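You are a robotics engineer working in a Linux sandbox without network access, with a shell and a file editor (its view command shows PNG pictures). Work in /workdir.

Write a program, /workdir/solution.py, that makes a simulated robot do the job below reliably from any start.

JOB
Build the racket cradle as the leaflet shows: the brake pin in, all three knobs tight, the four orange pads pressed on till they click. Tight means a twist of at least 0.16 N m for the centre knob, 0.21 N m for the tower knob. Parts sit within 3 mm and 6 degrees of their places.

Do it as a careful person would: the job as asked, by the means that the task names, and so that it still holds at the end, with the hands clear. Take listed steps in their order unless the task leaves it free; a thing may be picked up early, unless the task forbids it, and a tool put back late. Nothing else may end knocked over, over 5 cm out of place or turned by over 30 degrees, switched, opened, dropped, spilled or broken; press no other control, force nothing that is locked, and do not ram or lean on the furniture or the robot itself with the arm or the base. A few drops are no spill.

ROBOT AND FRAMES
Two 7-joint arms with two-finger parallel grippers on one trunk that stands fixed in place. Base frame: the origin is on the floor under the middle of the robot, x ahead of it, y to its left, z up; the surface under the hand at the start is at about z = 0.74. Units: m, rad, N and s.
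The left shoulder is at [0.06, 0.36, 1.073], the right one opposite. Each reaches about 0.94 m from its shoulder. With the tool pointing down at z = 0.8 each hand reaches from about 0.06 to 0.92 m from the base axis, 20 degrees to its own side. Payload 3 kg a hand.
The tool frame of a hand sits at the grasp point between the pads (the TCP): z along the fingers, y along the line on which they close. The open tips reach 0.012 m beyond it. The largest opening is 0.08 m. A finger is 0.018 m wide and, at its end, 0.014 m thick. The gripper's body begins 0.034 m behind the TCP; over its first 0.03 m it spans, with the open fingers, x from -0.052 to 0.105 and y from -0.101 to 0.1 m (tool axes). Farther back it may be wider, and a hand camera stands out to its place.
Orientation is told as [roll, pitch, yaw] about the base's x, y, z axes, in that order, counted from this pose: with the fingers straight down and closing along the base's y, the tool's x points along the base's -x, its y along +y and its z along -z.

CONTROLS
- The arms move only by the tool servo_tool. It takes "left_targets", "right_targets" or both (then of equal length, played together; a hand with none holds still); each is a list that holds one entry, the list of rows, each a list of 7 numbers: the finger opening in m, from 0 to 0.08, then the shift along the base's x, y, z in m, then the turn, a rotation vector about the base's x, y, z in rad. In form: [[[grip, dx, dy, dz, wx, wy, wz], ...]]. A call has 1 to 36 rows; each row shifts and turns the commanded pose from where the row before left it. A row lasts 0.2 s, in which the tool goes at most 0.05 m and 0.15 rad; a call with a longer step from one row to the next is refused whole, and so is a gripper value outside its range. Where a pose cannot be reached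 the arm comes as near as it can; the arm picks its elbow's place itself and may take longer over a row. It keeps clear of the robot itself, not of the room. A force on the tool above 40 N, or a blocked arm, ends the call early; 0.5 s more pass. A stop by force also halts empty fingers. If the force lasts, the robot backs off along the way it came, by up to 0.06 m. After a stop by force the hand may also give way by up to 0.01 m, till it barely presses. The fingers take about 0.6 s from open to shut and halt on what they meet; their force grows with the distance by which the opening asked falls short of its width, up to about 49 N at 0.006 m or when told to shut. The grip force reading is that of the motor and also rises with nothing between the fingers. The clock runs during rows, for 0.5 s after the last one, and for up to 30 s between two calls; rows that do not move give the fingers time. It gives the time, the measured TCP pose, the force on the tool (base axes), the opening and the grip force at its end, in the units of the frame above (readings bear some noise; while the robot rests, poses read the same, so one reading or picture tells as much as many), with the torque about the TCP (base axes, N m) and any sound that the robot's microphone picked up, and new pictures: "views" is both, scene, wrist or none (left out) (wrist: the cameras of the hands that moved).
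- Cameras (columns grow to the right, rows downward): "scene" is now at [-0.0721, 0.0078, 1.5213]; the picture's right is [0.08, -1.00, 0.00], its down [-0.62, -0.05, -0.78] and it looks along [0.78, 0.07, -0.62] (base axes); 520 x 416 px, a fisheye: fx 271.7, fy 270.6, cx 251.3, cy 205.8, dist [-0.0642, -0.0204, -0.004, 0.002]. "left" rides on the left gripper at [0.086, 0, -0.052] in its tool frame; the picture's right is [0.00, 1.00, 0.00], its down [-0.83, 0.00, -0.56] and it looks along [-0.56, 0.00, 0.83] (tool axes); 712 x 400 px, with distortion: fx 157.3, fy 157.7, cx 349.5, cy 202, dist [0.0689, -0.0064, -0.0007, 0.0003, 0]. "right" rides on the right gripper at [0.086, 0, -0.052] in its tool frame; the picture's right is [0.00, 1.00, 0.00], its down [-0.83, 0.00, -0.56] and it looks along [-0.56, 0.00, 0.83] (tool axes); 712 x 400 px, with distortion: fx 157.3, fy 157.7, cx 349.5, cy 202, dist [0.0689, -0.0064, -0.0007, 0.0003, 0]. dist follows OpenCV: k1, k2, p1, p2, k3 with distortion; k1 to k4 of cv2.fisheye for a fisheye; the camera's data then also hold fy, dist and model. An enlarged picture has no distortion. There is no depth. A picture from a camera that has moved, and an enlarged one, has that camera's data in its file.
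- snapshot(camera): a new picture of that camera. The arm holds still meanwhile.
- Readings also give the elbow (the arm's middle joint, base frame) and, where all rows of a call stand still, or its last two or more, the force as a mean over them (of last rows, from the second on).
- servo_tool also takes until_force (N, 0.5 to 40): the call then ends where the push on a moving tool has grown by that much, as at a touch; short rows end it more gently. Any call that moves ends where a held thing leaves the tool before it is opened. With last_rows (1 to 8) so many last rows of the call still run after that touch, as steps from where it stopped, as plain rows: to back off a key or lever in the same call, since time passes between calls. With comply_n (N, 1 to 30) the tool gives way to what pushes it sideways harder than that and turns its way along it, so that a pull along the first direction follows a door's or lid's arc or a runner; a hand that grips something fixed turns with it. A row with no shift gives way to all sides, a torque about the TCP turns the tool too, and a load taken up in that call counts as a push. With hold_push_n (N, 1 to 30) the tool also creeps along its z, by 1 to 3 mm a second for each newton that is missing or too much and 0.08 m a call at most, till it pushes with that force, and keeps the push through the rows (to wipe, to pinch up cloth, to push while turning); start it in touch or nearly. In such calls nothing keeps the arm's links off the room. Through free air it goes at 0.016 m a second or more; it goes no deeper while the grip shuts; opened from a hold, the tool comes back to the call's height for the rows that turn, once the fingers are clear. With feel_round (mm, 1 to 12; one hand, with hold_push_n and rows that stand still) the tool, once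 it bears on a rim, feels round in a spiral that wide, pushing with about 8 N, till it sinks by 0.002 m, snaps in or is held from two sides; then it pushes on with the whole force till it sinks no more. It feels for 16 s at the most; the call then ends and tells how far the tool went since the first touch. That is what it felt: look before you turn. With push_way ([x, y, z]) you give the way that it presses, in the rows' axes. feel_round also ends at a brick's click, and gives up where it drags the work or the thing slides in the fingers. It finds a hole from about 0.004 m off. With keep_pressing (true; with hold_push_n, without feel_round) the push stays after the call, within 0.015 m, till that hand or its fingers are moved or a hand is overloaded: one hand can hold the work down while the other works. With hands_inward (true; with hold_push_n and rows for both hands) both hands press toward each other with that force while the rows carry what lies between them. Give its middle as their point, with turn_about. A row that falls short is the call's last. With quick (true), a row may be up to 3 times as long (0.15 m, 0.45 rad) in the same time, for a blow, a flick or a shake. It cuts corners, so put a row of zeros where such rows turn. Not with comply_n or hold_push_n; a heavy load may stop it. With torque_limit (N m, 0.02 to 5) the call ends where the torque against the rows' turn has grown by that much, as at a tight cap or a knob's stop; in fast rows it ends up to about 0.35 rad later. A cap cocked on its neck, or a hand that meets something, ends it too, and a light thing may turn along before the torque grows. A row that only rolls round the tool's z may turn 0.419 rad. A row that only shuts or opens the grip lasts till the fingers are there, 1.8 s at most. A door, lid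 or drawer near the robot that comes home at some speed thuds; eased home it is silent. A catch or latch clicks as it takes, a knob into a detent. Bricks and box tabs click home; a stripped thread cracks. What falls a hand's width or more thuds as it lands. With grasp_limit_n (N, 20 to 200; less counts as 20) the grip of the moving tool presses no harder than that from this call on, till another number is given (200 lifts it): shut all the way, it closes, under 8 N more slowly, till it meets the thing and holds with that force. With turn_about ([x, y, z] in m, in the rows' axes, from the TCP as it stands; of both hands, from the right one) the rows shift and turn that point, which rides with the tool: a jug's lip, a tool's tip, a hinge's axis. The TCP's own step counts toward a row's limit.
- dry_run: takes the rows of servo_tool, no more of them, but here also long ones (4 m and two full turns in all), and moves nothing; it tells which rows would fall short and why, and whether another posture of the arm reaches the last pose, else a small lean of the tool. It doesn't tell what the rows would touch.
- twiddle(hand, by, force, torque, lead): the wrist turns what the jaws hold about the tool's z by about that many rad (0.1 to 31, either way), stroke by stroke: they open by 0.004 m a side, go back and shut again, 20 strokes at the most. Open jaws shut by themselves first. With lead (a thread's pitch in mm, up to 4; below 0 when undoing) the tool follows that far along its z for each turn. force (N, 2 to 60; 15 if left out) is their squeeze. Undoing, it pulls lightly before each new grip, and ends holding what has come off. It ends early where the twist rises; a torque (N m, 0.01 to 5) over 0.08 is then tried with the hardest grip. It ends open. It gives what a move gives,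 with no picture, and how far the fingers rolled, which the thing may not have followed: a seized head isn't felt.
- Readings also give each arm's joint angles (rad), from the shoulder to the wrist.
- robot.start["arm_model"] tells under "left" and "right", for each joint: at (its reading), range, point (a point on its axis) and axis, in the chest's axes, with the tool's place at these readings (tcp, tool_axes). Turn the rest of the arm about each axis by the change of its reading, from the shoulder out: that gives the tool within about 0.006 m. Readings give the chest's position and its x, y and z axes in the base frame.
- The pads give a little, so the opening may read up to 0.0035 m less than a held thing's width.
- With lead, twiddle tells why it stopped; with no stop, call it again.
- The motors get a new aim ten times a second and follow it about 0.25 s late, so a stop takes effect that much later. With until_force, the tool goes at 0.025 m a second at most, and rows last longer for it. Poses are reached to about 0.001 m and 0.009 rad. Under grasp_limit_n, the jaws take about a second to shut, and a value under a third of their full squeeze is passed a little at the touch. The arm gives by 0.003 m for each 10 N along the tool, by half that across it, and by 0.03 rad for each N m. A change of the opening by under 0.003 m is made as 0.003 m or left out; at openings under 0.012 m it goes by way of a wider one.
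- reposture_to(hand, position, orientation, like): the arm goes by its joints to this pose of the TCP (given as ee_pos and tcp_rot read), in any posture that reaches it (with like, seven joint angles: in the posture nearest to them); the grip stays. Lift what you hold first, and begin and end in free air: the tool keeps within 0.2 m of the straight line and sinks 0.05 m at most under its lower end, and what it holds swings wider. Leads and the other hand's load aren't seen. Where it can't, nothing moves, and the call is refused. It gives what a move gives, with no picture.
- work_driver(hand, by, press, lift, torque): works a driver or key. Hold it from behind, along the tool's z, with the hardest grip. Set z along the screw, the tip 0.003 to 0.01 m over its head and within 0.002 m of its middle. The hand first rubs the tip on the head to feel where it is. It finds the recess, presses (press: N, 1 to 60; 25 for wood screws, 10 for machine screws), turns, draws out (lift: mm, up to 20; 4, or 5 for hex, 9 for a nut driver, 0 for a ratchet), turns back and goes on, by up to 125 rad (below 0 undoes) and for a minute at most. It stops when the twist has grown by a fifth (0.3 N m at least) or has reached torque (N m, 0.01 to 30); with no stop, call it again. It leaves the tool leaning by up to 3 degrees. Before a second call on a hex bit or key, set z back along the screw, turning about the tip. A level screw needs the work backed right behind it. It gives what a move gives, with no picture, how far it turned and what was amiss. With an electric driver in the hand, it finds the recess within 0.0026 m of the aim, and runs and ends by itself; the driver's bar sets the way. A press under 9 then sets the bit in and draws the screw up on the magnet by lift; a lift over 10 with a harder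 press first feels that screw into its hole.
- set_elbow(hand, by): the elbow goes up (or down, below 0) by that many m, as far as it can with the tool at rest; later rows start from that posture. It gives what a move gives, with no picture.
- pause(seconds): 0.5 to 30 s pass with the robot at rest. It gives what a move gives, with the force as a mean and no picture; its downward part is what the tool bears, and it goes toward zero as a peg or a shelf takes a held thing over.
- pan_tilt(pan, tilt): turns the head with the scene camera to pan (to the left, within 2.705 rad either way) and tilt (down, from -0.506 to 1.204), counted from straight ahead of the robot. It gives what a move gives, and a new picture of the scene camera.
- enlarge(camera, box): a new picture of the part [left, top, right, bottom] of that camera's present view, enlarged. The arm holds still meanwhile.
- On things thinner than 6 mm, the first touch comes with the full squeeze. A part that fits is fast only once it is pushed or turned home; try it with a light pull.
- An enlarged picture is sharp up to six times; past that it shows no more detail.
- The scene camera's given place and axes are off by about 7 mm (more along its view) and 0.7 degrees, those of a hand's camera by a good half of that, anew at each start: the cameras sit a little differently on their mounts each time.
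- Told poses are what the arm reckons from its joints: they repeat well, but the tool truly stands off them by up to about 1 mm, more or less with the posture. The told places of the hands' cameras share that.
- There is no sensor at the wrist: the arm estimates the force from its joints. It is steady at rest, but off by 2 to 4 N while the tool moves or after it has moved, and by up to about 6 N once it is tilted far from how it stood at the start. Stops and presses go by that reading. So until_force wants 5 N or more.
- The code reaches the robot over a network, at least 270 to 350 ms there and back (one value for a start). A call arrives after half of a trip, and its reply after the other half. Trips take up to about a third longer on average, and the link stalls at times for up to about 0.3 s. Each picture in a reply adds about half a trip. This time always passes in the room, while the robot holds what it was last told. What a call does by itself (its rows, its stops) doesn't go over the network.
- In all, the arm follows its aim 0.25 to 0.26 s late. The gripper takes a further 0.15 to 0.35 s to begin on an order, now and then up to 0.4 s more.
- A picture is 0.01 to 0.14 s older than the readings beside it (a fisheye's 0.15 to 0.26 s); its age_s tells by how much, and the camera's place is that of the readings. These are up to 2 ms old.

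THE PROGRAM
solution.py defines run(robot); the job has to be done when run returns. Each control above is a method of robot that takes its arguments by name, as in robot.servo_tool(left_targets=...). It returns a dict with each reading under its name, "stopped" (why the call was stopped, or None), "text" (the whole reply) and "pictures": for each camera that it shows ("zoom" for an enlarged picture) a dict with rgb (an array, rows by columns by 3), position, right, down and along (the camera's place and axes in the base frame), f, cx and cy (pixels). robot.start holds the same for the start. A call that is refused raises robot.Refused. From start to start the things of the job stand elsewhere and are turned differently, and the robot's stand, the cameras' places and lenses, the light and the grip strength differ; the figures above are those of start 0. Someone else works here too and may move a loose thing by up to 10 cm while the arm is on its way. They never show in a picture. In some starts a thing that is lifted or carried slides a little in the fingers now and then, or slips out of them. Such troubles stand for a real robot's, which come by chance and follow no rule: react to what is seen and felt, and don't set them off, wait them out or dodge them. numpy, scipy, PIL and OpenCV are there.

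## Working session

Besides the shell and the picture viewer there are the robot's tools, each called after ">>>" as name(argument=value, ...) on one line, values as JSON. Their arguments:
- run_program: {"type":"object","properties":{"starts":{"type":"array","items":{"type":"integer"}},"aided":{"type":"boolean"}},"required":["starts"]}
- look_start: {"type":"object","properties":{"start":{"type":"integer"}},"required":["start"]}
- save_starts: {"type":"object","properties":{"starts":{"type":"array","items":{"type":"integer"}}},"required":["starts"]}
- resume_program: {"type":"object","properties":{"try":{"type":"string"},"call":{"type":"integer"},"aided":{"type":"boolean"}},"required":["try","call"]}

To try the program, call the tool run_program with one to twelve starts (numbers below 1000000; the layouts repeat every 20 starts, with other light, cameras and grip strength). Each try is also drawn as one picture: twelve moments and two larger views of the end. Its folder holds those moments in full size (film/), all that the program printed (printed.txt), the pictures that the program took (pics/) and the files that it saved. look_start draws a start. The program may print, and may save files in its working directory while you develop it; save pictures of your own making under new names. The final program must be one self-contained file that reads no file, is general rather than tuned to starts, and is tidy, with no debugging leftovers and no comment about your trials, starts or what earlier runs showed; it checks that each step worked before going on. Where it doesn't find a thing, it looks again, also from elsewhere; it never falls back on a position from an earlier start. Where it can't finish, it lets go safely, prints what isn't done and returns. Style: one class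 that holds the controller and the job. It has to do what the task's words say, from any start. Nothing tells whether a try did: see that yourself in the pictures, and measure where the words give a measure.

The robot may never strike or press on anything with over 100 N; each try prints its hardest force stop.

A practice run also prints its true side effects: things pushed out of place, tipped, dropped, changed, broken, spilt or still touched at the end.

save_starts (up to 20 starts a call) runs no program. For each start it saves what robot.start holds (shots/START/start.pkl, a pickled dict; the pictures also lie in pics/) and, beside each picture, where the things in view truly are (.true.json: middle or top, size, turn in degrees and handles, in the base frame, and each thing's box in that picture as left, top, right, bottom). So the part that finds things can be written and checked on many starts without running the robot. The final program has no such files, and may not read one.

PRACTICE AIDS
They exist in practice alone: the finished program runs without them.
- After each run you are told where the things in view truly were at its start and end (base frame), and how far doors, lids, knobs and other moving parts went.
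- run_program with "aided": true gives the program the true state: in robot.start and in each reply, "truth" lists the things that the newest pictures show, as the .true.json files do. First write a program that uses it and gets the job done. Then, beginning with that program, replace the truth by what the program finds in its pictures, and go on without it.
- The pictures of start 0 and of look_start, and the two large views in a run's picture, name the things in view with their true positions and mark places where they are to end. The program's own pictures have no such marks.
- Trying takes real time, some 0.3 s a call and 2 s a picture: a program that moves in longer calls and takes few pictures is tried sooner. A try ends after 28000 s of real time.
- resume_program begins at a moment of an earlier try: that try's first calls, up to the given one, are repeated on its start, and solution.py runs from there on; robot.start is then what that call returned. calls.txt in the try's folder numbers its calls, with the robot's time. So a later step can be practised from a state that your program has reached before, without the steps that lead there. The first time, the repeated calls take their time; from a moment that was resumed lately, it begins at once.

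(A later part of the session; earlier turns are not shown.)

```bash
cd /workdir; sed -n 421,900p src/f_job.py
```

```text
        return best

    @staticmethod
    def effort(hand, tools):
        """A cost for poses far out or with the camera turned away from the shoulder; huge where out of reach."""
        reach = stretch(hand.chain, tools)
        facing = (unit((hand.chain.points[1] - tools[..., :3, 3])[..., :2]) * unit(tools[..., :2, 0])).sum(-1)
        barred = (reach > LONGEST_STRETCH) | (slant(tools) > 1.65)
        return np.maximum(reach - 660, 0) / 60 + 0.15 * np.arccos(np.clip(facing, -1, 1)) + 2 * BLOCKED * barred

    def free_spots(self, part, toward):
        """Clear, level places between the trays, the best for a stop on the way to a point first."""
        heights = height_map(self.without(part))
        room = min(part.shape.radius, 100) + 22
        level = (widened(heights, room) + widened(-heights, room) < 1) & (heights < TABLE + 10)
        spots = np.argwhere(level[::10, ::10]) * 10 * CELL + MAP_CORNER
        sides = sorted(centre(tray)[1] for tray in self.things if tray.kind in TRAYS)
        spots = spots[(spots[:, 0] > max(self.bounds[0, 0] + room + 20, 290)) & (spots[:, 1] > sides[0] - 80)
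                      & (spots[:, 1] < sides[1] + 80)]
        far = np.max([norm(spots - hand.chain.points[1, :2]) for hand in self.hands], 0)
        costs = norm(spots - centre(part)[:2]) + 0.5 * norm(spots - toward[:2]) + 4 * np.maximum(far - 740, 0)
        chosen = []
        for spot in spots[np.argsort(costs)]:
            if len(chosen) < 9 and all(norm(spot - other) > 70 for other in chosen):
                chosen.append(spot)
        return chosen

    def stopover(self, part, seats):
        """A plan that puts the part down on the table where it can be taken better, or at least more upright."""
        shape, others = part.shape, self.without(part)
        grips = grips_of(part, HOLDS[part.kind], height_map(others))
        roll = rot(0, 0, np.arctan2(*part.pose[2, :2]) if is_round(part.kind) and 0.25 < lean(part.pose) < 2.9 else 0)
        turns = likenesses(part.kind)[:, :3, :3]
        rests = [(rest, period) for rest, period in shape.rests if part.kind != 'pin' or abs(rest[2, 2]) < 0.01]
        for (rest, period), spot in itertools.product(rests if grips else [], self.free_spots(part, seats[0, :3, 3])):
            for yaw in np.arange(0, max(period, 0.1), np.pi / 6):
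                axes = rot(0, 0, yaw) @ rest
                for tips in ([(0, 0, 0)], 0.27 * np.r_[np.eye(3)[:2], -np.eye(3)[:2]]):
                    places = np.array([resting(shape, axes @ rot(*tip) @ roll @ turn, spot, others)
                                       for tip in tips for turn in turns])
                    plan = self.plan(part, places, 2, others=others, grips=grips)
                    if plan:
                        break
                there = copied(part, pose=resting(shape, axes, spot, others))
                if plan and (lean(there.pose) < lean(part.pose) - 0.8
                             or self.plan(there, seats, FITS[part.kind].slack, others=others)):
                    return plan
        return None

    # Handling

    def take(self, part, plan):
        """Grips the part as planned, after a last look at it from between the fingers."""
        hand, grip = plan.hand, plan.grip
        hand.opening = grip.opening
        lead = max(55, 10 + overlap(self.ground(6), apply(grip.tool, hand_points(grip.opening))))
        self.travel(hand, shifted(grip.tool, lead * UP))
        view, others, seen = self.picture(hand, centre(part), part.shape.radius + 15), self.without(part), copied(part)
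        slide(view, seen, 6, others)
        refine([view], seen, [2, 2, 0.5, 0.001, 0.001, 0.001], reaches_for(view, seen, 1.5), others)
        if shown_share(view, seen, others) > 0.3 and agreement(view, seen, others) < 0.25:
            part.score, self.lost_at = 0.0, centre(part)
            raise RuntimeError(f'the {part.kind} has moved')
        goal = shifted(grip.tool, (centre(seen) - centre(part)) * (1, 1, 0))
        part.pose = shifted(part.pose, goal[:3, 3] - grip.tool[:3, 3])
        if self.feel_down(hand, shifted(goal, 10 * UP), step=5) > 2.5 or self.feel_down(hand, goal, step=2.5) > 2.5:
            self.lift(hand, 50)
            raise RuntimeError(f'the fingers met something above the {part.kind}')
        self.jaws(hand, 0, grasp_limit_n=20 if part.kind in SOFT else 200)
        if not -(8 if part.kind in SOFT else 5.5) < self.width(hand) - grip.width < 2.5:
            self.jaws(hand, grip.opening)
            self.lift(hand, 50)
            raise RuntimeError(f'the fingers missed the {part.kind}')
        grasp = inverse(self.tool(hand)) @ part.pose
        line = grasp[:3, :3] @ part.pose[:3, :3].T @ goal[:3, 1]
        grasp = turned(grasp, swing(line, Y), apply(grasp, grip.point))
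        hand.grasp = shifted(grasp, -apply(grasp, grip.point)[1] * Y)
        hand.held, hand.held_width, hand.room = part, self.width(hand), grip.opening
        self.things, hand.source = others, part.pose
        self.gauge_grasp(hand)
        if not self.draw_up(hand, 15):
            self.let_go(hand)
            raise RuntimeError(f'the {part.kind} is caught')

    def gauge_grasp(self, hand):
        """Measures the part just gripped; as its height is still known, this also tells how the camera misjudges depth."""
        expected, hand.bias = apply(hand.grasp, hand.held.shape.middle), np.zeros(3)
        self.measure_grasp(hand)
        seen, axes = apply(hand.grasp, hand.held.shape.middle), self.tool(hand)[:3, :3]
        way = unit(seen - hand.camera[:3, 3])
        weighted = axes @ way / np.square([0.7, 0.7, 0.35])
        hand.bias = way * np.clip(weighted @ axes @ (seen - expected) / (weighted @ axes @ way + 0.1), -4, 4)
        hand.grasp = shifted(hand.grasp, -hand.bias)

    def let_go(self, hand, away=45):
        """Opens the fingers and lifts them clear; the part is taken to stay where it was held."""
        part, hand.held = hand.held, None
        part.pose = self.tool(hand) @ hand.grasp
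        self.things.append(part)
        self.jaws(hand, hand.room)
        self.lift(hand, away)
        return part

    def measure_grasp(self, hand):
        """Finds how the part sits in the fingers now; it may have slid or swung about the line between the pads."""
        part, tool = hand.held, self.tool(hand)
        view = self.picture(hand, apply(tool @ hand.grasp, part.shape.middle), min(part.shape.radius + 8, 110))
        view.screens = view.screens[:1]
        trials = [(0, 0, 0, 0)] + [(0.06, x, z, turn) for x, z, turn in
                                   [(0, 4, 0), (0, 8, 0), (4, 0, 0), (-4, 0, 0), (0, -4, 0), (0, 0, 0.12), (0, 0, -0.12),
                                    (0, 0, 0.3), (0, 0, -0.3)]]
        before, across = shifted(hand.grasp, hand.bias), 0.02 if part.kind in SOFT else 0.5
        best, best_score = tool @ before, 0.3
        for handicap, x, z, turn in trials:
            trial = copied(part, pose=tool @ shifted(turned(before, turn * Y, np.zeros(3)), (x, 0, z)), carrier=hand)
            doubt = [3, across, 3, 0.02, 0.1, 0.02] if handicap else [2, across, 2, 0.01, 0.03, 0.02]
            refine([view], trial, doubt, reaches_for(view, trial, 2.5 if handicap else 1.5), axes=tool[:3, :3])
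            score = agreement(view, trial, []) - handicap
            if score > best_score:
                best, best_score = trial.pose, score
            if best_score > 0.62:
                break
        hand.grasp = shifted(inverse(tool) @ best, -hand.bias)

    def put_down(self, part, plan):
        """Takes the part to a place on the table."""
        hand = plan.hand
        self.take(part, plan)
        self.travel(hand, shifted(plan.seat @ inverse(hand.grasp), 30 * UP))
        self.measure_grasp(hand)
        self.set_down(hand, shifted(plan.seat, plan.early * UP))

    def set_down(self, hand, pose):
        goal = pose @ inverse(hand.grasp)
        floor = overlap(self.ground(2), apply(goal, hand_points(hand.room, hand.held_width)))
        self.feel_down(hand, shifted(goal, max(8, floor + 1) * UP), step=5)
        self.feel_down(hand, shifted(goal, max(-1, floor + 0.5) * UP), force=6, step=1.5)
        self.let_go(hand)

    def carry_along(self, thing, pose):
        """Gives a thing of the cradle a new pose, and moves all that sits on it."""
        for other in self.things:
            if other.carrier is thing:
                self.carry_along(other, pose @ inverse(thing.pose) @ other.pose)
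        thing.pose = pose

    def track(self, view, thing, doubt):
        """Measures a thing of the cradle anew, if the view bears it out."""
        others, trial = self.without(thing), copied(thing)
        height, tilt = (0.1, 0.003) if thing.kind == 'arm' else (0.02, 2e-4)
        if doubt > 3:
            slide(view, trial, 2 * doubt, others)
        refine([view], trial, [doubt, doubt, height, tilt, tilt, doubt / 120], reaches_for(view, trial, doubt + 1), others)
        seen = agreement(view, trial, others) > 0.35
        if seen:
            self.carry_along(thing, trial.pose)
        return seen

    def find_cradle(self, hand):
        """Measures the base and the bar on it from above; if they have been moved, finds them again."""
        for offset in ((-40, 0, 260), (-70, 0, 390), (-50, 190, 300), (-50, -190, 300)):
            view = self.look(hand, centre(self.base), np.array(offset), 0.75 * offset[2])
            if not self.track(view, self.base, 6):
                found = detect(view, 'base', self.loose(), self.bounds, 0.3)
                if not found:
                    continue
                self.carry_along(self.base, found[0].pose)
            for bar in self.of('bar'):
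                if bar.carrier:
                    self.track(view, bar, 5)
            return
        raise LookupError('the base is not to be seen')

    def insert(self, hand, carrier, seat):
        """Lowers the held part onto its rod or into its hole and lets go; the seat is given in the carrier's frame."""
        fit = FITS[hand.held.kind]

        def above(height):
            return shifted(carrier.pose @ seat @ inverse(hand.grasp), height * UP)

        def height():
            return self.tool(hand)[2, 3] - above(0)[2, 3]

        for _ in range(4):
            self.aim_at(hand, carrier, apply(carrier.pose @ seat, np.zeros(3)) + fit.entry * UP, above(fit.entry + 25))
            self.travel(hand, above(fit.entry + 22))
            self.measure_grasp(hand)
            end = max(fit.short - 1, 1 + overlap(self.ground(2), apply(above(0), hand_points(hand.room, hand.held_width))))
            if end > fit.on or not self.reaches(hand, above(end), self.ground(2)):
                raise RuntimeError(f'the {hand.held.kind} has slid too far in the fingers')
            self.move(hand, above(fit.entry + 14), step=6)
            self.feel_down(hand, above(fit.entry + 5), step=3)
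            self.feel_down(hand, above(end), step=2)
            if height() > fit.on:
                self.play(hand, [self.tool(hand)] * 2, hold_push_n=8, feel_round=4, push_way=[0, 0, -1])
                if max(fit.on, end + 3) < height() < fit.entry - 3:
                    self.feel_down(hand, shifted(self.tool(hand), (end - height()) * UP), force=10, step=2)
            if height() < fit.on + 1 or not self.draw_up(hand, fit.entry + 12 - height()):
                part = self.let_go(hand, 20 if is_round(hand.held.kind) else 35)
                part.carrier, part.seat = carrier, seat
                return part
        raise RuntimeError(f'the {hand.held.kind} does not go on')

    def aim_at(self, hand, carrier, point, hover):
        """Measures the carrier with the hand as it will stand over the point, but drawn aside so that the point shows."""
        ground, points = self.ground(10), self.outline_points(hand)
        back, aside = unit(cross(hover[:3, 1], UP)), unit(hover[:3, 1] * (1, 1, 0))
        screens = [Record(shape=hand_shape(self.width(hand)), pose=np.eye(4)), copied(hand.held, pose=hand.grasp)]
        options = []
        for by, side, up in itertools.product((65, 30, 0, -40), (0, -45, 45, -90, 90), (15, 60)):
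            pose = shifted(hover, by * back + side * aside + up * UP)
            pose = shifted(pose, np.clip(10 + overlap(ground, apply(pose, points)), 0, 100) * UP)
            view = Record(**vars(hand.lens), pose=pose @ hand.camera,
                          screens=[copied(screen, pose=pose @ screen.pose) for screen in screens])
            shown = apply(carrier.pose, visible_edges(view, carrier, self.things)[:, :3])
            way = unit(point - view.pose[:3, 3])
            worth = np.exp(-norm(shown - point) / 40).sum() * (way @ view.pose[:3, 2] > 0.78) * way[2] ** 2
            options.append((-worth / (1 + norm((pose - hover)[:3, 3]) / 150), pose))
        pose = next((pose for _, pose in sorted(options, key=lambda option: option[0])
                     if self.reaches(hand, pose, ground)), hover)
        for _ in range(2):
            self.travel(hand, pose)
            before = carrier.pose
            if self.track(self.picture(hand, point - 15 * UP, 110 if carrier is self.base else 60), carrier, 2):
                return
            self.find_cradle(hand)
            change = carrier.pose @ inverse(before)
            pose, point = change @ pose, apply(change, point)

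    def height_over(self, part):
        """Looks at a part on its rod and tells how far it stands above its seat; None if it isn't there."""
        hand, seat = self.busy or self.hand_near(centre(part)), part.carrier.pose @ part.seat
        others, entry, middle = self.without(part), FITS[part.kind].entry, apply(seat, part.shape.middle)
        outward = unit((seat[:3, 3] - centre(self.base) - (1, 0, 0)) * (1, 1, 0))
        tips, tilt = ((0, -0.05, -0.1), 0.04) if part.kind in TIPPING else ((0,), 0.02)
        for side in (cross(UP, outward), outward, -cross(UP, outward)):
            view = self.look(hand, middle, 130 * UP + 85 * side, max(part.shape.radius + 25, 60))
            self.track(view, part.carrier, 2)
            seat = part.carrier.pose @ part.seat
            trials = [copied(part, pose=shifted(turned(seat, tip * seat[:3, 1], middle * (1, 1, 0) + seat[2, 3] * UP), up * UP))
                      for tip in tips for up in np.arange(0, entry + 4, 2.0)]
            trials.sort(key=lambda trial: -edge_support(view, trial, others, 2.0)[0])
            for trial in trials[:3]:
                refine([view], trial, [0.8, 0.8, 3, tilt, tilt, 0.3 if is_round(part.kind) else 0.06],
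                       reaches_for(view, trial, 2.5), others)
            best = max(trials[:3], key=lambda trial: rate([view], trial, others))
            if best.score > SURE and norm((best.pose - seat)[:2, 3]) < 3:
                part.pose = best.pose
                return centre(best)[2] - middle[2]
        return None

    def from_above(self, point, opening, sweep=(0,)):
        """A hand and an upright pose at a point in which it has room, also when turned by the angles of the sweep."""
        options = []
        for hand in self.hands:
            ground, roomy, outer = self.ground(2), self.ground(6), hand_points(opening)
            for yaw in np.arange(24) * np.pi / 12:
                tools = np.array([frame(point, tool_axes(yaw + angle)) for angle in sweep])
                points = np.vstack([apply(tool, outer) for tool in tools])
                rise = max(0, overlap(ground, points) + 1)
                cost = rise + max(0, overlap(roomy, points)) / 20 + self.effort(hand, tools).max()
                options.append((cost + (hand is not self.busy), rise, hand, tools, ground))
        for cost, rise, hand, tools, ground in sorted(options, key=lambda option: option[0]):
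            if cost < 20 and all(self.reaches(hand, tool, ground) for tool in tools):
                return hand, shifted(tools[0], rise * UP)
        raise RuntimeError('no hand has room there')

    def press(self, top, opening, force):
        """Presses on the top of a part with the fingertips."""
        hand, tool = self.from_above(top + 14 * UP, opening)
        hand.opening = opening
        self.travel(hand, shifted(tool, (35 if opening else 12) * UP))
        self.feel_down(hand, shifted(tool, UP), step=4)
        self.feel_down(hand, shifted(tool, -20 * UP), force=force, step=1)
        self.lift(hand, 40)

    def tighten(self, knob, height):
        """Runs a knob down its thread, in strokes that keep the fingers clear of its neighbours, till the twist rises."""
        opening = 2 * knob.shape.corners[:, 0].max() + 15
        hand, tool = self.from_above(apply(knob.pose, (0, 0, 16)) - height * UP, opening, np.linspace(0, -STROKE, 5))
        hand.opening = opening
        self.travel(hand, shifted(tool, (height + 25) * UP))
        self.feel_down(hand, shifted(tool, (height + 10) * UP), step=4)
        self.feel_down(hand, shifted(tool, height * UP), step=2.5)
        for count in range(1, 36):
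            reply = self.call('twiddle', hand=hand.name, by=STROKE, force=25, torque=TIGHT, lead=PITCH)
            hand.opening = self.width(hand)
            if 'torque asked for' in reply['text']:
                break
            self.move(hand, shifted(tool, max(0, height - count * PITCH * STROKE / (2 * np.pi)) * UP))
        self.lift(hand, 25)
        return 'torque asked for' in reply['text']

    # The job

    def fetch(self, kind, carrier, seat):
        """Gets a part of the kind into a hand, held so that it can go to its seat."""
        slack, short = FITS[kind].slack, FITS[kind].short
        for _ in range(6):
            seats = shifted(carrier.pose @ seat, short * UP) @ likenesses(kind)
            self.search(kind)
            parts = [part for part in self.loose(kind) if part.score > SURE]
            plans = [self.plan(part, seats, slack) for part in parts]
            index = min(range(len(parts)), key=lambda i: plans[i].cost if plans[i] else BLOCKED + lean(parts[i].pose))
            part = self.inspect(plans[index].hand if plans[index] else self.hand_near(centre(parts[index])), parts[index])
            plan = self.plan(part, seats, slack)
            if plan:
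                self.take(part, plan)
                return plan
            plan = self.stopover(part, seats)
            if not plan:
                raise RuntimeError(f'no way is found to take the {kind}')
            self.put_down(part, plan)
        raise RuntimeError(f'the {kind} could not be brought to hand')

    def mount(self, kind, carrier, place, yaw=0.0):
        """Puts a part on its seat, given in the frame of the thing that carries it, and makes sure that it sits."""
        upright, part = frame(place, rot(0, 0, yaw)), None
        for _ in range(8):
            try:
                if not (part and part.carrier):
                    plan, self.clicks = self.fetch(kind, carrier, upright), 0
                    part = self.insert(plan.hand, carrier, inverse(carrier.pose) @ shifted(plan.seat, -FITS[kind].short * UP))
                return self.secure(part, upright)
            except RuntimeError as setback:
                print(f'{kind}: {setback}; trying again')
                self.recover()
        raise LookupError(f'the {kind} could not be put on')

    def secure(self, part, upright):
        """Checks that a part sits on its seat, and presses or screws it home as its kind needs."""
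        kind, tight = part.kind, False
        for attempt in range(5):
            height = self.height_over(part)
            if height is None:
                self.find_cradle(self.busy)
                height = self.height_over(part)
            if height is None:
                part.carrier, self.lost_at, self.things = None, centre(part), self.without(part)
                raise RuntimeError(f'the {kind} is not on its seat')
            fast = tight if kind in KNOBS else self.clicks > 0 or attempt > 2 if kind == 'pad' else True
            if fast and height < (3 if kind in TIPPING else 2):
                return part
            if height > FITS[kind].entry - 3 or attempt == 4:
                break
            if kind in KNOBS:
                tight = self.tighten(part, height)
                self.flatten(part)
            else:
                point, opening = PRESSES[kind]
                top = apply(part.carrier.pose @ upright, point) + height * UP
                self.press(top, opening, 22 + 5 * attempt if kind == 'pad' else 12 + 6 * attempt)
        part.carrier, part.score = None, 1.0
        raise RuntimeError(f'the {kind} is stuck above its seat')

    def flatten(self, knob):
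        """Notes that what lies under a tightened knob lies flat."""
        for thing in self.things:
            if thing.kind in TIPPING and thing.carrier and norm((thing.pose - knob.pose)[:2, 3]) < 10:
                thing.pose = thing.carrier.pose @ thing.seat

    def recover(self):
        """Puts what a hand still holds back where it was taken, or else on a free spot."""
        for hand in self.hands:
            part = hand.held
            if not part:
                continue
            ground = self.ground(2)
            places = [hand.source] + [resting(part.shape, axes, spot, self.things)
                                      for spot in self.free_spots(part, centre(self.base))[:3]
                                      for axes in (hand.source[:3, :3], (self.tool(hand) @ hand.grasp)[:3, :3])]
            for place in places:
                tool = shifted(place @ inverse(hand.grasp), 6 * UP)
                if (hand.held and apply(place, part.shape.corners)[:, 2].min() < TABLE + 16
                        and overlap(ground, apply(tool, self.outline_points(hand))) < 0 and self.reaches(hand, tool, ground)):
                    try:
                        self.travel(hand, shifted(tool, 35 * UP))
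                        self.set_down(hand, place)
                    except RuntimeError as setback:
                        print(f'{part.kind}: {setback}')
            if hand.held:
                self.feel_down(hand, frame(self.tool(hand)[:3, 3] * (1, 1, 0) + TABLE * UP, self.tool(hand)[:3, :3]))
                self.let_go(hand)

    def steps(self):
        """The leaflet's steps in their order: each names a part, finds what carries it and gives its seat there."""
        def base():
            return self.base

        def bar():
            return self.of('bar')[0]

        steps = [('ring', base, (0, 0, 40), 0), ('bar', base, (0, 0, 49), 0), ('pin', base, (55, 0, 22), 0),
                 ('centre knob', base, (0, 0, 61), 0)]
        for kind, x, z in (('block', 149, 12), ('arm', 160, 62), ('support', 160, 72), ('tower knob', 160, 84)):
            steps += [(kind, bar, (x, 0, z), 0), (kind, bar, (-x, 0, z), HALF_TURN)]
        return steps + [('pad', lambda i=i: self.of('arm')[i], (-66.4, y, 40.6), 0) for i in (0, 1) for y in (-88.5, 88.5)]

    def build(self):
        steps = self.steps()
        try:
            self.survey()
            steps = steps[sum(bool(thing.carrier) for thing in self.things):]
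            self.find_cradle(self.busy)
            while steps:
                kind, carrier, place, yaw = steps[0]
                self.mount(kind, carrier(), place, yaw)
                steps.pop(0)
        except (LookupError, RuntimeError, self.robot.Refused) as trouble:
            print(f'Stopped: {trouble}. Not done: {", ".join(step[0] for step in steps)}.')
            self.recover()
        try:
            if self.busy:
                self.park(self.busy)
        except RuntimeError as setback:
            print(f'The hand could not be drawn back: {setback}')
        if not steps:
            print('The cradle is built.')


def run(robot):
    CradleBuilder(robot).build()
```

```bash
cd /workdir; cat src/e_reach.py; cat src/a_geometry.py
```

```text
# ----------------------------------------------------------------------------- reach and clearance

CELL = 2.0
MAP_CORNER = np.array([-300.0, -900.0])
MAP_SIZE = (800, 950)
BLOCKED = 3000.0


def arm_chain(model, start):
    chest = frame(np.array(start['chest position']) * 1000, np.array(start['chest axes']).T)
    axes = unit(np.array(model['axis']) @ chest[:3, :3].T)
    skew = np.cross(np.eye(3), axes[:, None])
    tool = frame(np.array(model['tcp']) * 1000, Rotation.from_matrix(np.array(model['tool_axes']).T).as_matrix())
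    return Record(zero=np.array(model['at']), limits=np.array(model['range']), axes=axes, skew=skew,
                  square=skew @ skew, points=apply(chest, np.array(model['point']) * 1000), tool=chest @ tool)


def forward(chain, joints):
    """The tool's pose, and a point on each joint's axis with its direction."""
    angles = (joints - chain.zero)[:, None, None]
    turns = np.eye(3) + np.sin(angles) * chain.skew + (1 - np.cos(angles)) * chain.square
    matrix, shift, points, axes = np.eye(3), np.zeros(3), np.zeros((7, 3)), np.zeros((7, 3))
    for i in range(7):
        points[i], axes[i] = matrix @ chain.points[i] + shift, matrix @ chain.axes[i]
        matrix = matrix @ turns[i]
        shift = points[i] - matrix @ chain.points[i]
    return frame(shift, matrix) @ chain.tool, points, axes


def posture_of(chain, joints):
    tool, points, axes = forward(chain, joints)
    return Record(joints=joints, tool=tool, points=points, axes=axes)


def solve(chain, joints, pose, spare, free=np.ones(7)):
    """The posture that reaches a pose with the least motion of the free joints, or None if it is near a limit."""
    for _ in range(12):
        posture = posture_of(chain, joints)
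        turn = pose[:3, :3] @ posture.tool[:3, :3].T
        miss = np.r_[(pose - posture.tool)[:3, 3] / 1000, (turn - turn.T)[[2, 0, 1], [1, 2, 0]] / 2]
        if np.abs(miss).max() < 1e-3:
            room = np.ptp(chain.limits, axis=1) / 2 - np.abs(joints - chain.limits.mean(1))
            return posture if min(room.min(), joints[3] - 0.55) > spare else None
        slopes = np.hstack([cross(posture.axes, posture.tool[:3, 3] - posture.points) / 1000, posture.axes]) * free[:, None]
        step = slopes @ np.linalg.solve(slopes.T @ slopes + 1e-4 * np.eye(6), miss)
        joints = joints + step / max(1, np.abs(step).max() / 0.5)
    return None


def elbow_up(chain, pose, spare=0.12):
    """The posture that reaches a pose with the elbow straight above the line from shoulder to wrist, or None."""
    way = pose[:3, 3] - 207 * pose[:3, 2] - chain.points[1]
    bearing, middle = np.arctan2(way[1], way[0]), chain.limits[6].mean()
    roll = (np.arctan2(-pose[0, 1], pose[1, 1]) - bearing) * np.sign(chain.axes[6, 2])
    roll = (roll - middle + np.pi) % (2 * np.pi) - np.pi + middle
    guess = np.array([bearing * np.sign(chain.axes[0, 2]), 0.2, 0, 2, 0, 1, roll])
    return solve(chain, guess, pose, spare, np.arange(7) != 2)


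def follow(chain, joints, poses):
    """The postures in which the arm goes through the poses by itself, or None if it can't."""
    postures = []
    for pose in poses:
        postures.append(solve(chain, postures[-1].joints if postures else joints, pose, 0.02))
        if not postures[-1]:
            return None
    return postures


def poses_between(start, end, step=48.0, turn=0.145):
    shift, spin = (end - start)[:3, 3], rotvec(end[:3, :3] @ start[:3, :3].T)
    count = max(1, int(np.ceil(max(norm(shift) / step, norm(spin) / turn))))
    return [frame(start[:3, 3] + share * shift, rot(*share * spin) @ start[:3, :3])
            for share in np.arange(1, count + 1) / count]


def raised(pose, level):
    return shifted(pose, max(0, level - pose[2, 3]) * UP)


def tool_axes(yaw, tilt=0.0):
    """The tool turned about the vertical; a positive tilt lowers its camera and lifts its fingers."""
    return rot(0, 0, yaw) @ rot(0, -tilt, 0) @ FINGERS_DOWN


def slant(tools):
    return np.arccos(np.clip(-tools[..., 2, 2], -1, 1))


def stretch(chain, tools):
    """The distance from the shoulder to the wrist."""
    to_flange = tools[..., :3, 3] - 207 * tools[..., :3, 2] - chain.points[1]
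    along = (to_flange * tools[..., :3, 2]).sum(-1)
    return np.hypot(along, np.sqrt(np.maximum(norm(to_flange) ** 2 - along ** 2, 0)) - 88)


def box_points(x, y, z, pitch=7.0):
    """Points all over the faces of a box."""
    low, high = np.transpose([x, y, z])
    ticks = [np.linspace(a, b, int(np.ceil((b - a) / pitch)) + 1) for a, b in zip(low, high)]
    points = np.stack(np.meshgrid(*ticks), -1).reshape(-1, 3)
    return points[((points == low) | (points == high)).any(1)]


PALM = np.vstack([box_points((-21, 21), (-102, 102), (-43, -36)), box_points((-31, 31), (-102, 102), (-100, -58), 11),
                  box_points((-54, -34), (-19, 19), (-84, -45), 10), box_points((30, 90), (-10, 10), (-80, -60), 10),
                  box_points((76, 108), (-14, 14), (-76, -45), 9), box_points((-45, 45), (-45, 45), (-170, -105), 22)])
FINGER = np.vstack([box_points((-9, 9), (0, 14.2), (-7, 9), 5), box_points((-4, 4), (0, 14.2), (9, 12), 5),
                    box_points((-10, 10), (6, 20.5), (-17, -16), 5), box_points((-10.5, 10.5), (9, 26.5), (-26, -25), 6)])
HAND_CORNERS = np.vstack([box_points((-31, 31), (-102, 102), (-100, -36), 110), box_points((80, 108), (-14, 14), (-76, -45), 40)])
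BALL = 62 * np.vstack([np.c_[circle(np.cos(dip), count=12), np.full(12, -np.sin(dip))] for dip in (0, 0.6, 1.2)])


def hand_points(*openings):
    return np.vstack([PALM] + [(FINGER + (0, opening / 2, 0)) * (1, side, 1) for opening in openings for side in (-1, 1)])


def link_points(posture):
    """Points on the underside and the flanks of the forearm, from the wrist to the elbow."""
    elbow, wrist, flange = posture.points[[3, 5, 6]]
    middles = [flange] + [wrist + share * (elbow - wrist) for share in (0, 0.25, 0.5, 0.75, 1)]
    return (np.array(middles)[:, None] + BALL).reshape(-1, 3)


def height_map(things):
    """The height of the highest surface over each cell of the table."""
    ground = np.full(MAP_SIZE, TABLE, np.float32)
    for thing in things:
        for solid in thing.shape.solids:
            corners = apply(thing.pose, solid.corners)
            cells = np.clip((corners[:, :2] - MAP_CORNER) / CELL, 0, np.array(MAP_SIZE) - 2)
            low, high = cells.min(0).astype(int), cells.max(0).astype(int) + 2
            mask = cv2.fillConvexPoly(np.zeros(high - low, np.uint8),
                                      cv2.convexHull(((cells - low)[:, ::-1] * 8).astype(np.int32)), 1, cv2.LINE_8, 3)
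            spots = (np.argwhere(mask) + low) * CELL + MAP_CORNER - thing.pose[:2, 3]
            normals = solid.normals @ thing.pose[:3, :3].T
            roof = normals[:, 2] > 0.2
            tops = thing.pose[2, 3] + ((solid.offsets[roof] - spots @ normals[roof, :2].T) / normals[roof, 2]).min(1)
            window = ground[low[0]:high[0], low[1]:high[1]]
            window[mask > 0] = np.maximum(window[mask > 0], np.minimum(tops, corners[:, 2].max()))
    return ground


def widened(ground, margin):
    size = 2 * round(margin / CELL) + 1
    return cv2.dilate(ground, np.ones((size, size), np.uint8))


def overlap(ground, points):
    """How far the points would have to rise to be clear of everything under them."""
    cells = np.clip(np.rint((points[:, :2] - MAP_CORNER) / CELL).astype(int), 0, np.array(MAP_SIZE) - 1)
    return float((ground[cells[:, 0], cells[:, 1]] - points[:, 2]).max())


# ---------------------------------------------------------------------------------- grips and seats

X, Y, Z = np.eye(3)

# Where a part can be held, best first: the point, the line on which the fingers close (None: any diameter), the width.
HOLDS = {'ring': [((0, 0, 4.5), None, 46)],
         'bar': [((0, 0, 6), Y, 45), ((-25, 0, 6), Y, 45), ((25, 0, 6), Y, 45)],
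         'pin': [((0, 0, z), None, 18) for z in (49, 53, 44)] + [((0, 0, 24), None, 8)],
         'centre knob': [((0, 0, 12), None, 38)],
         'tower knob': [((0, 0, 12), None, 32)],
         'block': [((0, 0, z), axis, width) for z in (47, 25, 3) for axis, width in ((Y, 32), (X, 46))]
         + [((0, 0, 25), Z, 50)],
         'arm': [((-10, 0, 5), X, 48), ((3, 0, 5), Y, 40)],
         'support': [((-10, 0, 6), Y, 26), ((0, 0, 6), Y, 26), ((-50, 0, 42), Y, 17), ((-20.5, 0, 6), X, 69),
                     ((-11, 0, 6), Z, 12)],
         'pad': [((0, 0, 16), None, 24), ((0, 0, 20), None, 24)]}
ROD_HOLDS = [((side * 149.5, 0, 45), X, 29) for side in (-1, 1)]

# Heights above its seat: where a part meets its rod, below which it is surely on, where it stops short of the seat
# until it is screwed or pressed on; and how much sooner than that it may be let go, to slide down by itself.
FITS = {kind: Record(entry=entry, on=on, short=short, slack=slack) for kind, (entry, on, short, slack) in {
    'ring': (39, 14, 0, 3), 'bar': (30, 6, 0, 1), 'pin': (39, 19, 0, 15), 'centre knob': (18, 12, 6, 3),
    'block': (89, 25, 0, 14), 'arm': (39, 15, 0, 4), 'support': (29, 8.5, 0, 6), 'tower knob': (17, 12.5, 7, 3),
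    'pad': (15.5, 11, 3, 3)}.items()}
# Where the fingertips press a part home, and how wide they stand open to straddle its rods.
PRESSES = {'ring': ((0, 0, 9), 25), 'bar': ((0, 0, 12), 25), 'pin': ((0, 0, 57), 0), 'block': ((0, 0, 50), 17),
           'arm': ((-11, 0, 10), 17), 'support': ((-11, 0, 12), 17), 'pad': ((0, 0, 27), 0)}
# These overhang the block, and may tip forward on their rods until the tower knob clamps them.
TIPPING = ('arm', 'support')
KNOBS = ('centre knob', 'tower knob')
SOFT = ('pad',)


def is_round(kind):
    return HOLDS[kind][0][1] is None


def likenesses(kind):
    """The turns that leave a part looking the same."""
    count = 24 if is_round(kind) else 2 if kind in ('bar', 'block') else 1
    turns = [frame(axes=rot(0, 0, 2 * np.pi * i / count)) for i in range(count)]
    if kind in ('ring', 'block'):
        turns += [turned(turn, (HALF_TURN, 0, 0), SHAPES[kind].middle) for turn in turns]
    return np.array(turns)


def grips_of(part, holds, ground):
    """The tool poses in which the hand has room to take the part from above, each with a cost."""
    own = height_map([part])
    maps = [(extra, gap, np.maximum(widened(ground, margin), widened(own, 2)), widened(ground, margin))
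            for extra, gap, margin in ((0, 7, 5), (0.6, 5, 2))]
    grips = []
    for rank, (point, axis, width) in enumerate(holds):
        if axis is not None:
            lines = [part.pose[:3, :3] @ axis]
        elif 0.25 < lean(part.pose) < HALF_TURN - 0.25:
            lines = [unit(cross(part.pose[:3, 2], UP))]
        else:
            lines = [part.pose[:3, :3] @ rot(0, 0, np.pi * i / 12) @ X for i in range(12)]
        hands = {gap: (hand_points(min(80, width + 2 * gap)), hand_points(width)[len(PALM):]) for _, gap, *_ in maps}
        for line in [side * line for line in lines if abs(line[2]) < 0.3 for side in (-1, 1)]:
            down = unit(line * line[2] - UP)
            square = np.arctan2(cross(down, -part.pose[:3, 2]) @ line, -down @ part.pose[:3, 2])
            for tilt in (square if abs(square) < 0.8 else 0, *np.outer((-1, 1), (0.2, 0.4, 0.55, 0.7, 0.82)).ravel()):
                along = rot(*tilt * line) @ down
                tool = frame(apply(part.pose, point), np.column_stack([cross(line, along), line, along]))
                for extra, gap, with_part, without in maps:
                    opened, shut = hands[gap]
                    rise = max(0, 1.2 + max(overlap(with_part, apply(tool, opened)), overlap(without, apply(tool, shut))))
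                    if rise < 9.6:
                        grips.append(Record(tool=shifted(tool, rise * UP), width=width, point=np.array(point, float),
                                            opening=min(80, width + 2 * gap),
                                            cost=0.25 * rank + extra + 0.04 * rise + 1.5 * abs(tilt)))
                        break
    return grips


"""Builds the racket cradle with two arms, guided by the cameras on the hands.

Every part has a small solid model. A part is found by matching the model's outline and edges to a
picture, gripped where the hand has room both at the part and at its place, measured again in the
fingers, lowered under force control and checked in a last picture.

Lengths are in mm, angles in rad, and a pose is a 4 x 4 matrix in the robot's base frame.
"""
import itertools
from types import SimpleNamespace as Record

import cv2
import numpy as np
from scipy.spatial.transform import Rotation

cv2.setNumThreads(1)

# ---------------------------------------------------------------------------------------- geometry

TABLE = 740.0
UP = np.array([0.0, 0.0, 1.0])
FINGERS_DOWN = np.diag([-1.0, 1.0, -1.0])
HALF_TURN = np.pi
QUARTER_TURN = np.pi / 2


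def norm(v):
    return np.linalg.norm(v, axis=-1)


def unit(v):
    return v / np.maximum(norm(v), 1e-9)[..., None]


def cross(a, b):
    return a[..., [1, 2, 0]] * b[..., [2, 0, 1]] - a[..., [2, 0, 1]] * b[..., [1, 2, 0]]


def rot(*vector):
    """The rotation matrix of a rotation vector."""
    return cv2.Rodrigues(np.array(vector, float))[0]


def rotvec(matrix):
    return Rotation.from_matrix(matrix).as_rotvec()


def swing(a, b):
    """The shortest rotation vector that takes direction a to direction b."""
    axis = cross(a, b)
    return unit(axis) * np.arctan2(norm(axis), a @ b)


def frame(place=(0, 0, 0), axes=np.eye(3)):
    pose = np.eye(4)
    pose[:3, :3], pose[:3, 3] = axes, place
    return pose


def inverse(pose):
    return frame(-pose[:3, 3] @ pose[:3, :3], pose[:3, :3].T)


def apply(pose, points):
    return np.asarray(points, float) @ pose[:3, :3].T + pose[:3, 3]


def shifted(pose, by):
    return frame(pose[:3, 3] + by, pose[:3, :3])


def turned(pose, vector, about):
    matrix = rot(*vector)
    return frame(about + matrix @ (pose[:3, 3] - about), matrix @ pose[:3, :3])


def lean(pose):
    """The angle between the pose's z axis and the vertical."""
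    return np.arccos(np.clip(pose[2, 2], -1, 1))


def heading(pose):
    return np.arctan2(pose[1, 0], pose[0, 0])


def circle(radius, at=(0, 0), count=32):
    """A polygon that lies as much inside the circle as outside."""
    angle = np.arange(count) * 2 * np.pi / count
    return np.c_[np.cos(angle), np.sin(angle)] * np.reshape(radius, (-1, 1)) * (1 + 3.3 / count ** 2) + at


def prism(colour, foot, z0, z1, head=None, edges='fhs', pitch=3.0):
    """A solid between two outlines, with samples of its foot's, head's and sides' edges.

    A sample holds its point, its direction, the normals of its two faces and whether these blend.
    """
    count = len(foot)
    smooth = count > 12
    low = np.c_[foot, np.full(count, z0)]
    high = np.c_[foot if head is None else head, np.full(count, z1)]
    sides = unit(cross(np.roll(low, -1, 0) - low, high - low))
    lines = []
    for ring, cap, letter in ((low, -UP, 'f'), (high, UP, 'h')):
        if letter in edges:
            lines += zip(ring, np.roll(ring, -1, 0), sides, [cap] * count, [0] * count)
    if 's' in edges:
        lines += zip(low, high, sides, np.roll(sides, 1, 0), [smooth] * count)
    samples = [np.r_[a + share * (b - a), unit(b - a), one, other, blend] for a, b, one, other, blend in lines
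               for share in shares(norm(b - a) / pitch)]
    rings = [low + share * (high - low) for share in np.linspace(0, 1, int(np.ceil((z1 - z0) / 6)) + 1)]
    skin = [a + share * (b - a) for ring in rings for a, b in zip(ring, np.roll(ring, -1, 0))
            for share in np.arange(0, 1, 5 / max(norm(b - a), 5))]
    return Record(colour=colour, corners=np.r_[low, high], normals=np.r_[sides, [-UP, UP]], skin=np.array(skin),
                  offsets=np.r_[(sides * low).sum(1), -z0, z1], edges=np.reshape(samples, (-1, 13)), smooth=smooth)


def shares(count):
    count = max(1, round(count))
    return (np.arange(count) + 0.5) / count


def box(colour, x, y, z, **options):
    return prism(colour, np.array([[x[0], y[0]], [x[1], y[0]], [x[1], y[1]], [x[0], y[1]]], float), *z, **options)


def column(colour, radius, z0, z1, at=(0, 0), tip=None, **options):
    count = 32 if radius > 7 else 20
    return prism(colour, circle(radius, at, count), z0, z1, circle(tip or radius, at, count), **options)


def rim(radius, z, at=(0, 0), facing=1, count=20):
    """Edge samples of a hole's mouth or of a ring drawn on a face."""
    angle = np.arange(count) * 2 * np.pi / count
    c, s, zero = np.cos(angle), np.sin(angle), np.zeros(count)
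    return np.c_[at[0] + radius * c, at[1] + radius * s, zero + z, -s, c, zero,
                 np.tile(facing * UP, (count, 2)), zero]


def inside(solids, points, margin=0.0):
    result = np.zeros(len(points), bool)
    for solid in solids:
        result |= (points @ solid.normals.T - solid.offsets).max(1) < margin
    return result


def hidden(solids, points, eye, margin=-0.3):
    """Tells which points lie behind one of the solids when seen from the eye."""
    result = np.zeros(len(points), bool)
    for solid in solids:
        room = solid.offsets + margin - points @ solid.normals.T
        rate = (eye - points) @ solid.normals.T
        way = room / np.where(np.abs(rate) < 1e-9, 1e-9, rate)
        result |= np.where(rate < 0, way, 0).max(1) < np.where(rate >= 0, way, 1).min(1)
    return result


def body(solids, rims=(), colour=None, **facts):
    """Joins solids into one shape, leaving out the edges that are buried or lie flush in a face."""
    edges = np.vstack([np.zeros((0, 13))] + [solid.edges for solid in solids if not solid.smooth])
    one, other = edges[:, 6:9] * 0.2, edges[:, 9:12] * 0.2
    filled = sum(inside(solids, edges[:, :3] + i * one + j * other).astype(int) for i in (-1, 1) for j in (-1, 1))
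    square = np.abs((one * other).sum(1)) < 0.01
    edges = np.vstack([edges[~(square & (filled % 2 == 0))], *(s.edges for s in solids if s.smooth), *rims])
    corners = np.vstack([solid.corners for solid in solids])
    skin = np.vstack([solid.skin for solid in solids])
    skin = skin[np.unique(np.round(skin / 2.5), axis=0, return_index=True)[1]]
    middle = (corners.min(0) + corners.max(0)) / 2
    area = max(cv2.contourArea(cv2.convexHull(solid.corners[:, :2].astype(np.float32))) for solid in solids
               if colour in (None, solid.colour)) * (3 if colour == 'blue' else 1)
    return Record(solids=solids, edges=edges, corners=corners, skin=skin, middle=middle, colour=colour, area=area,
                  radius=norm(corners - middle).max(), **facts)


def centre(thing):
    return apply(thing.pose, thing.shape.middle)
```

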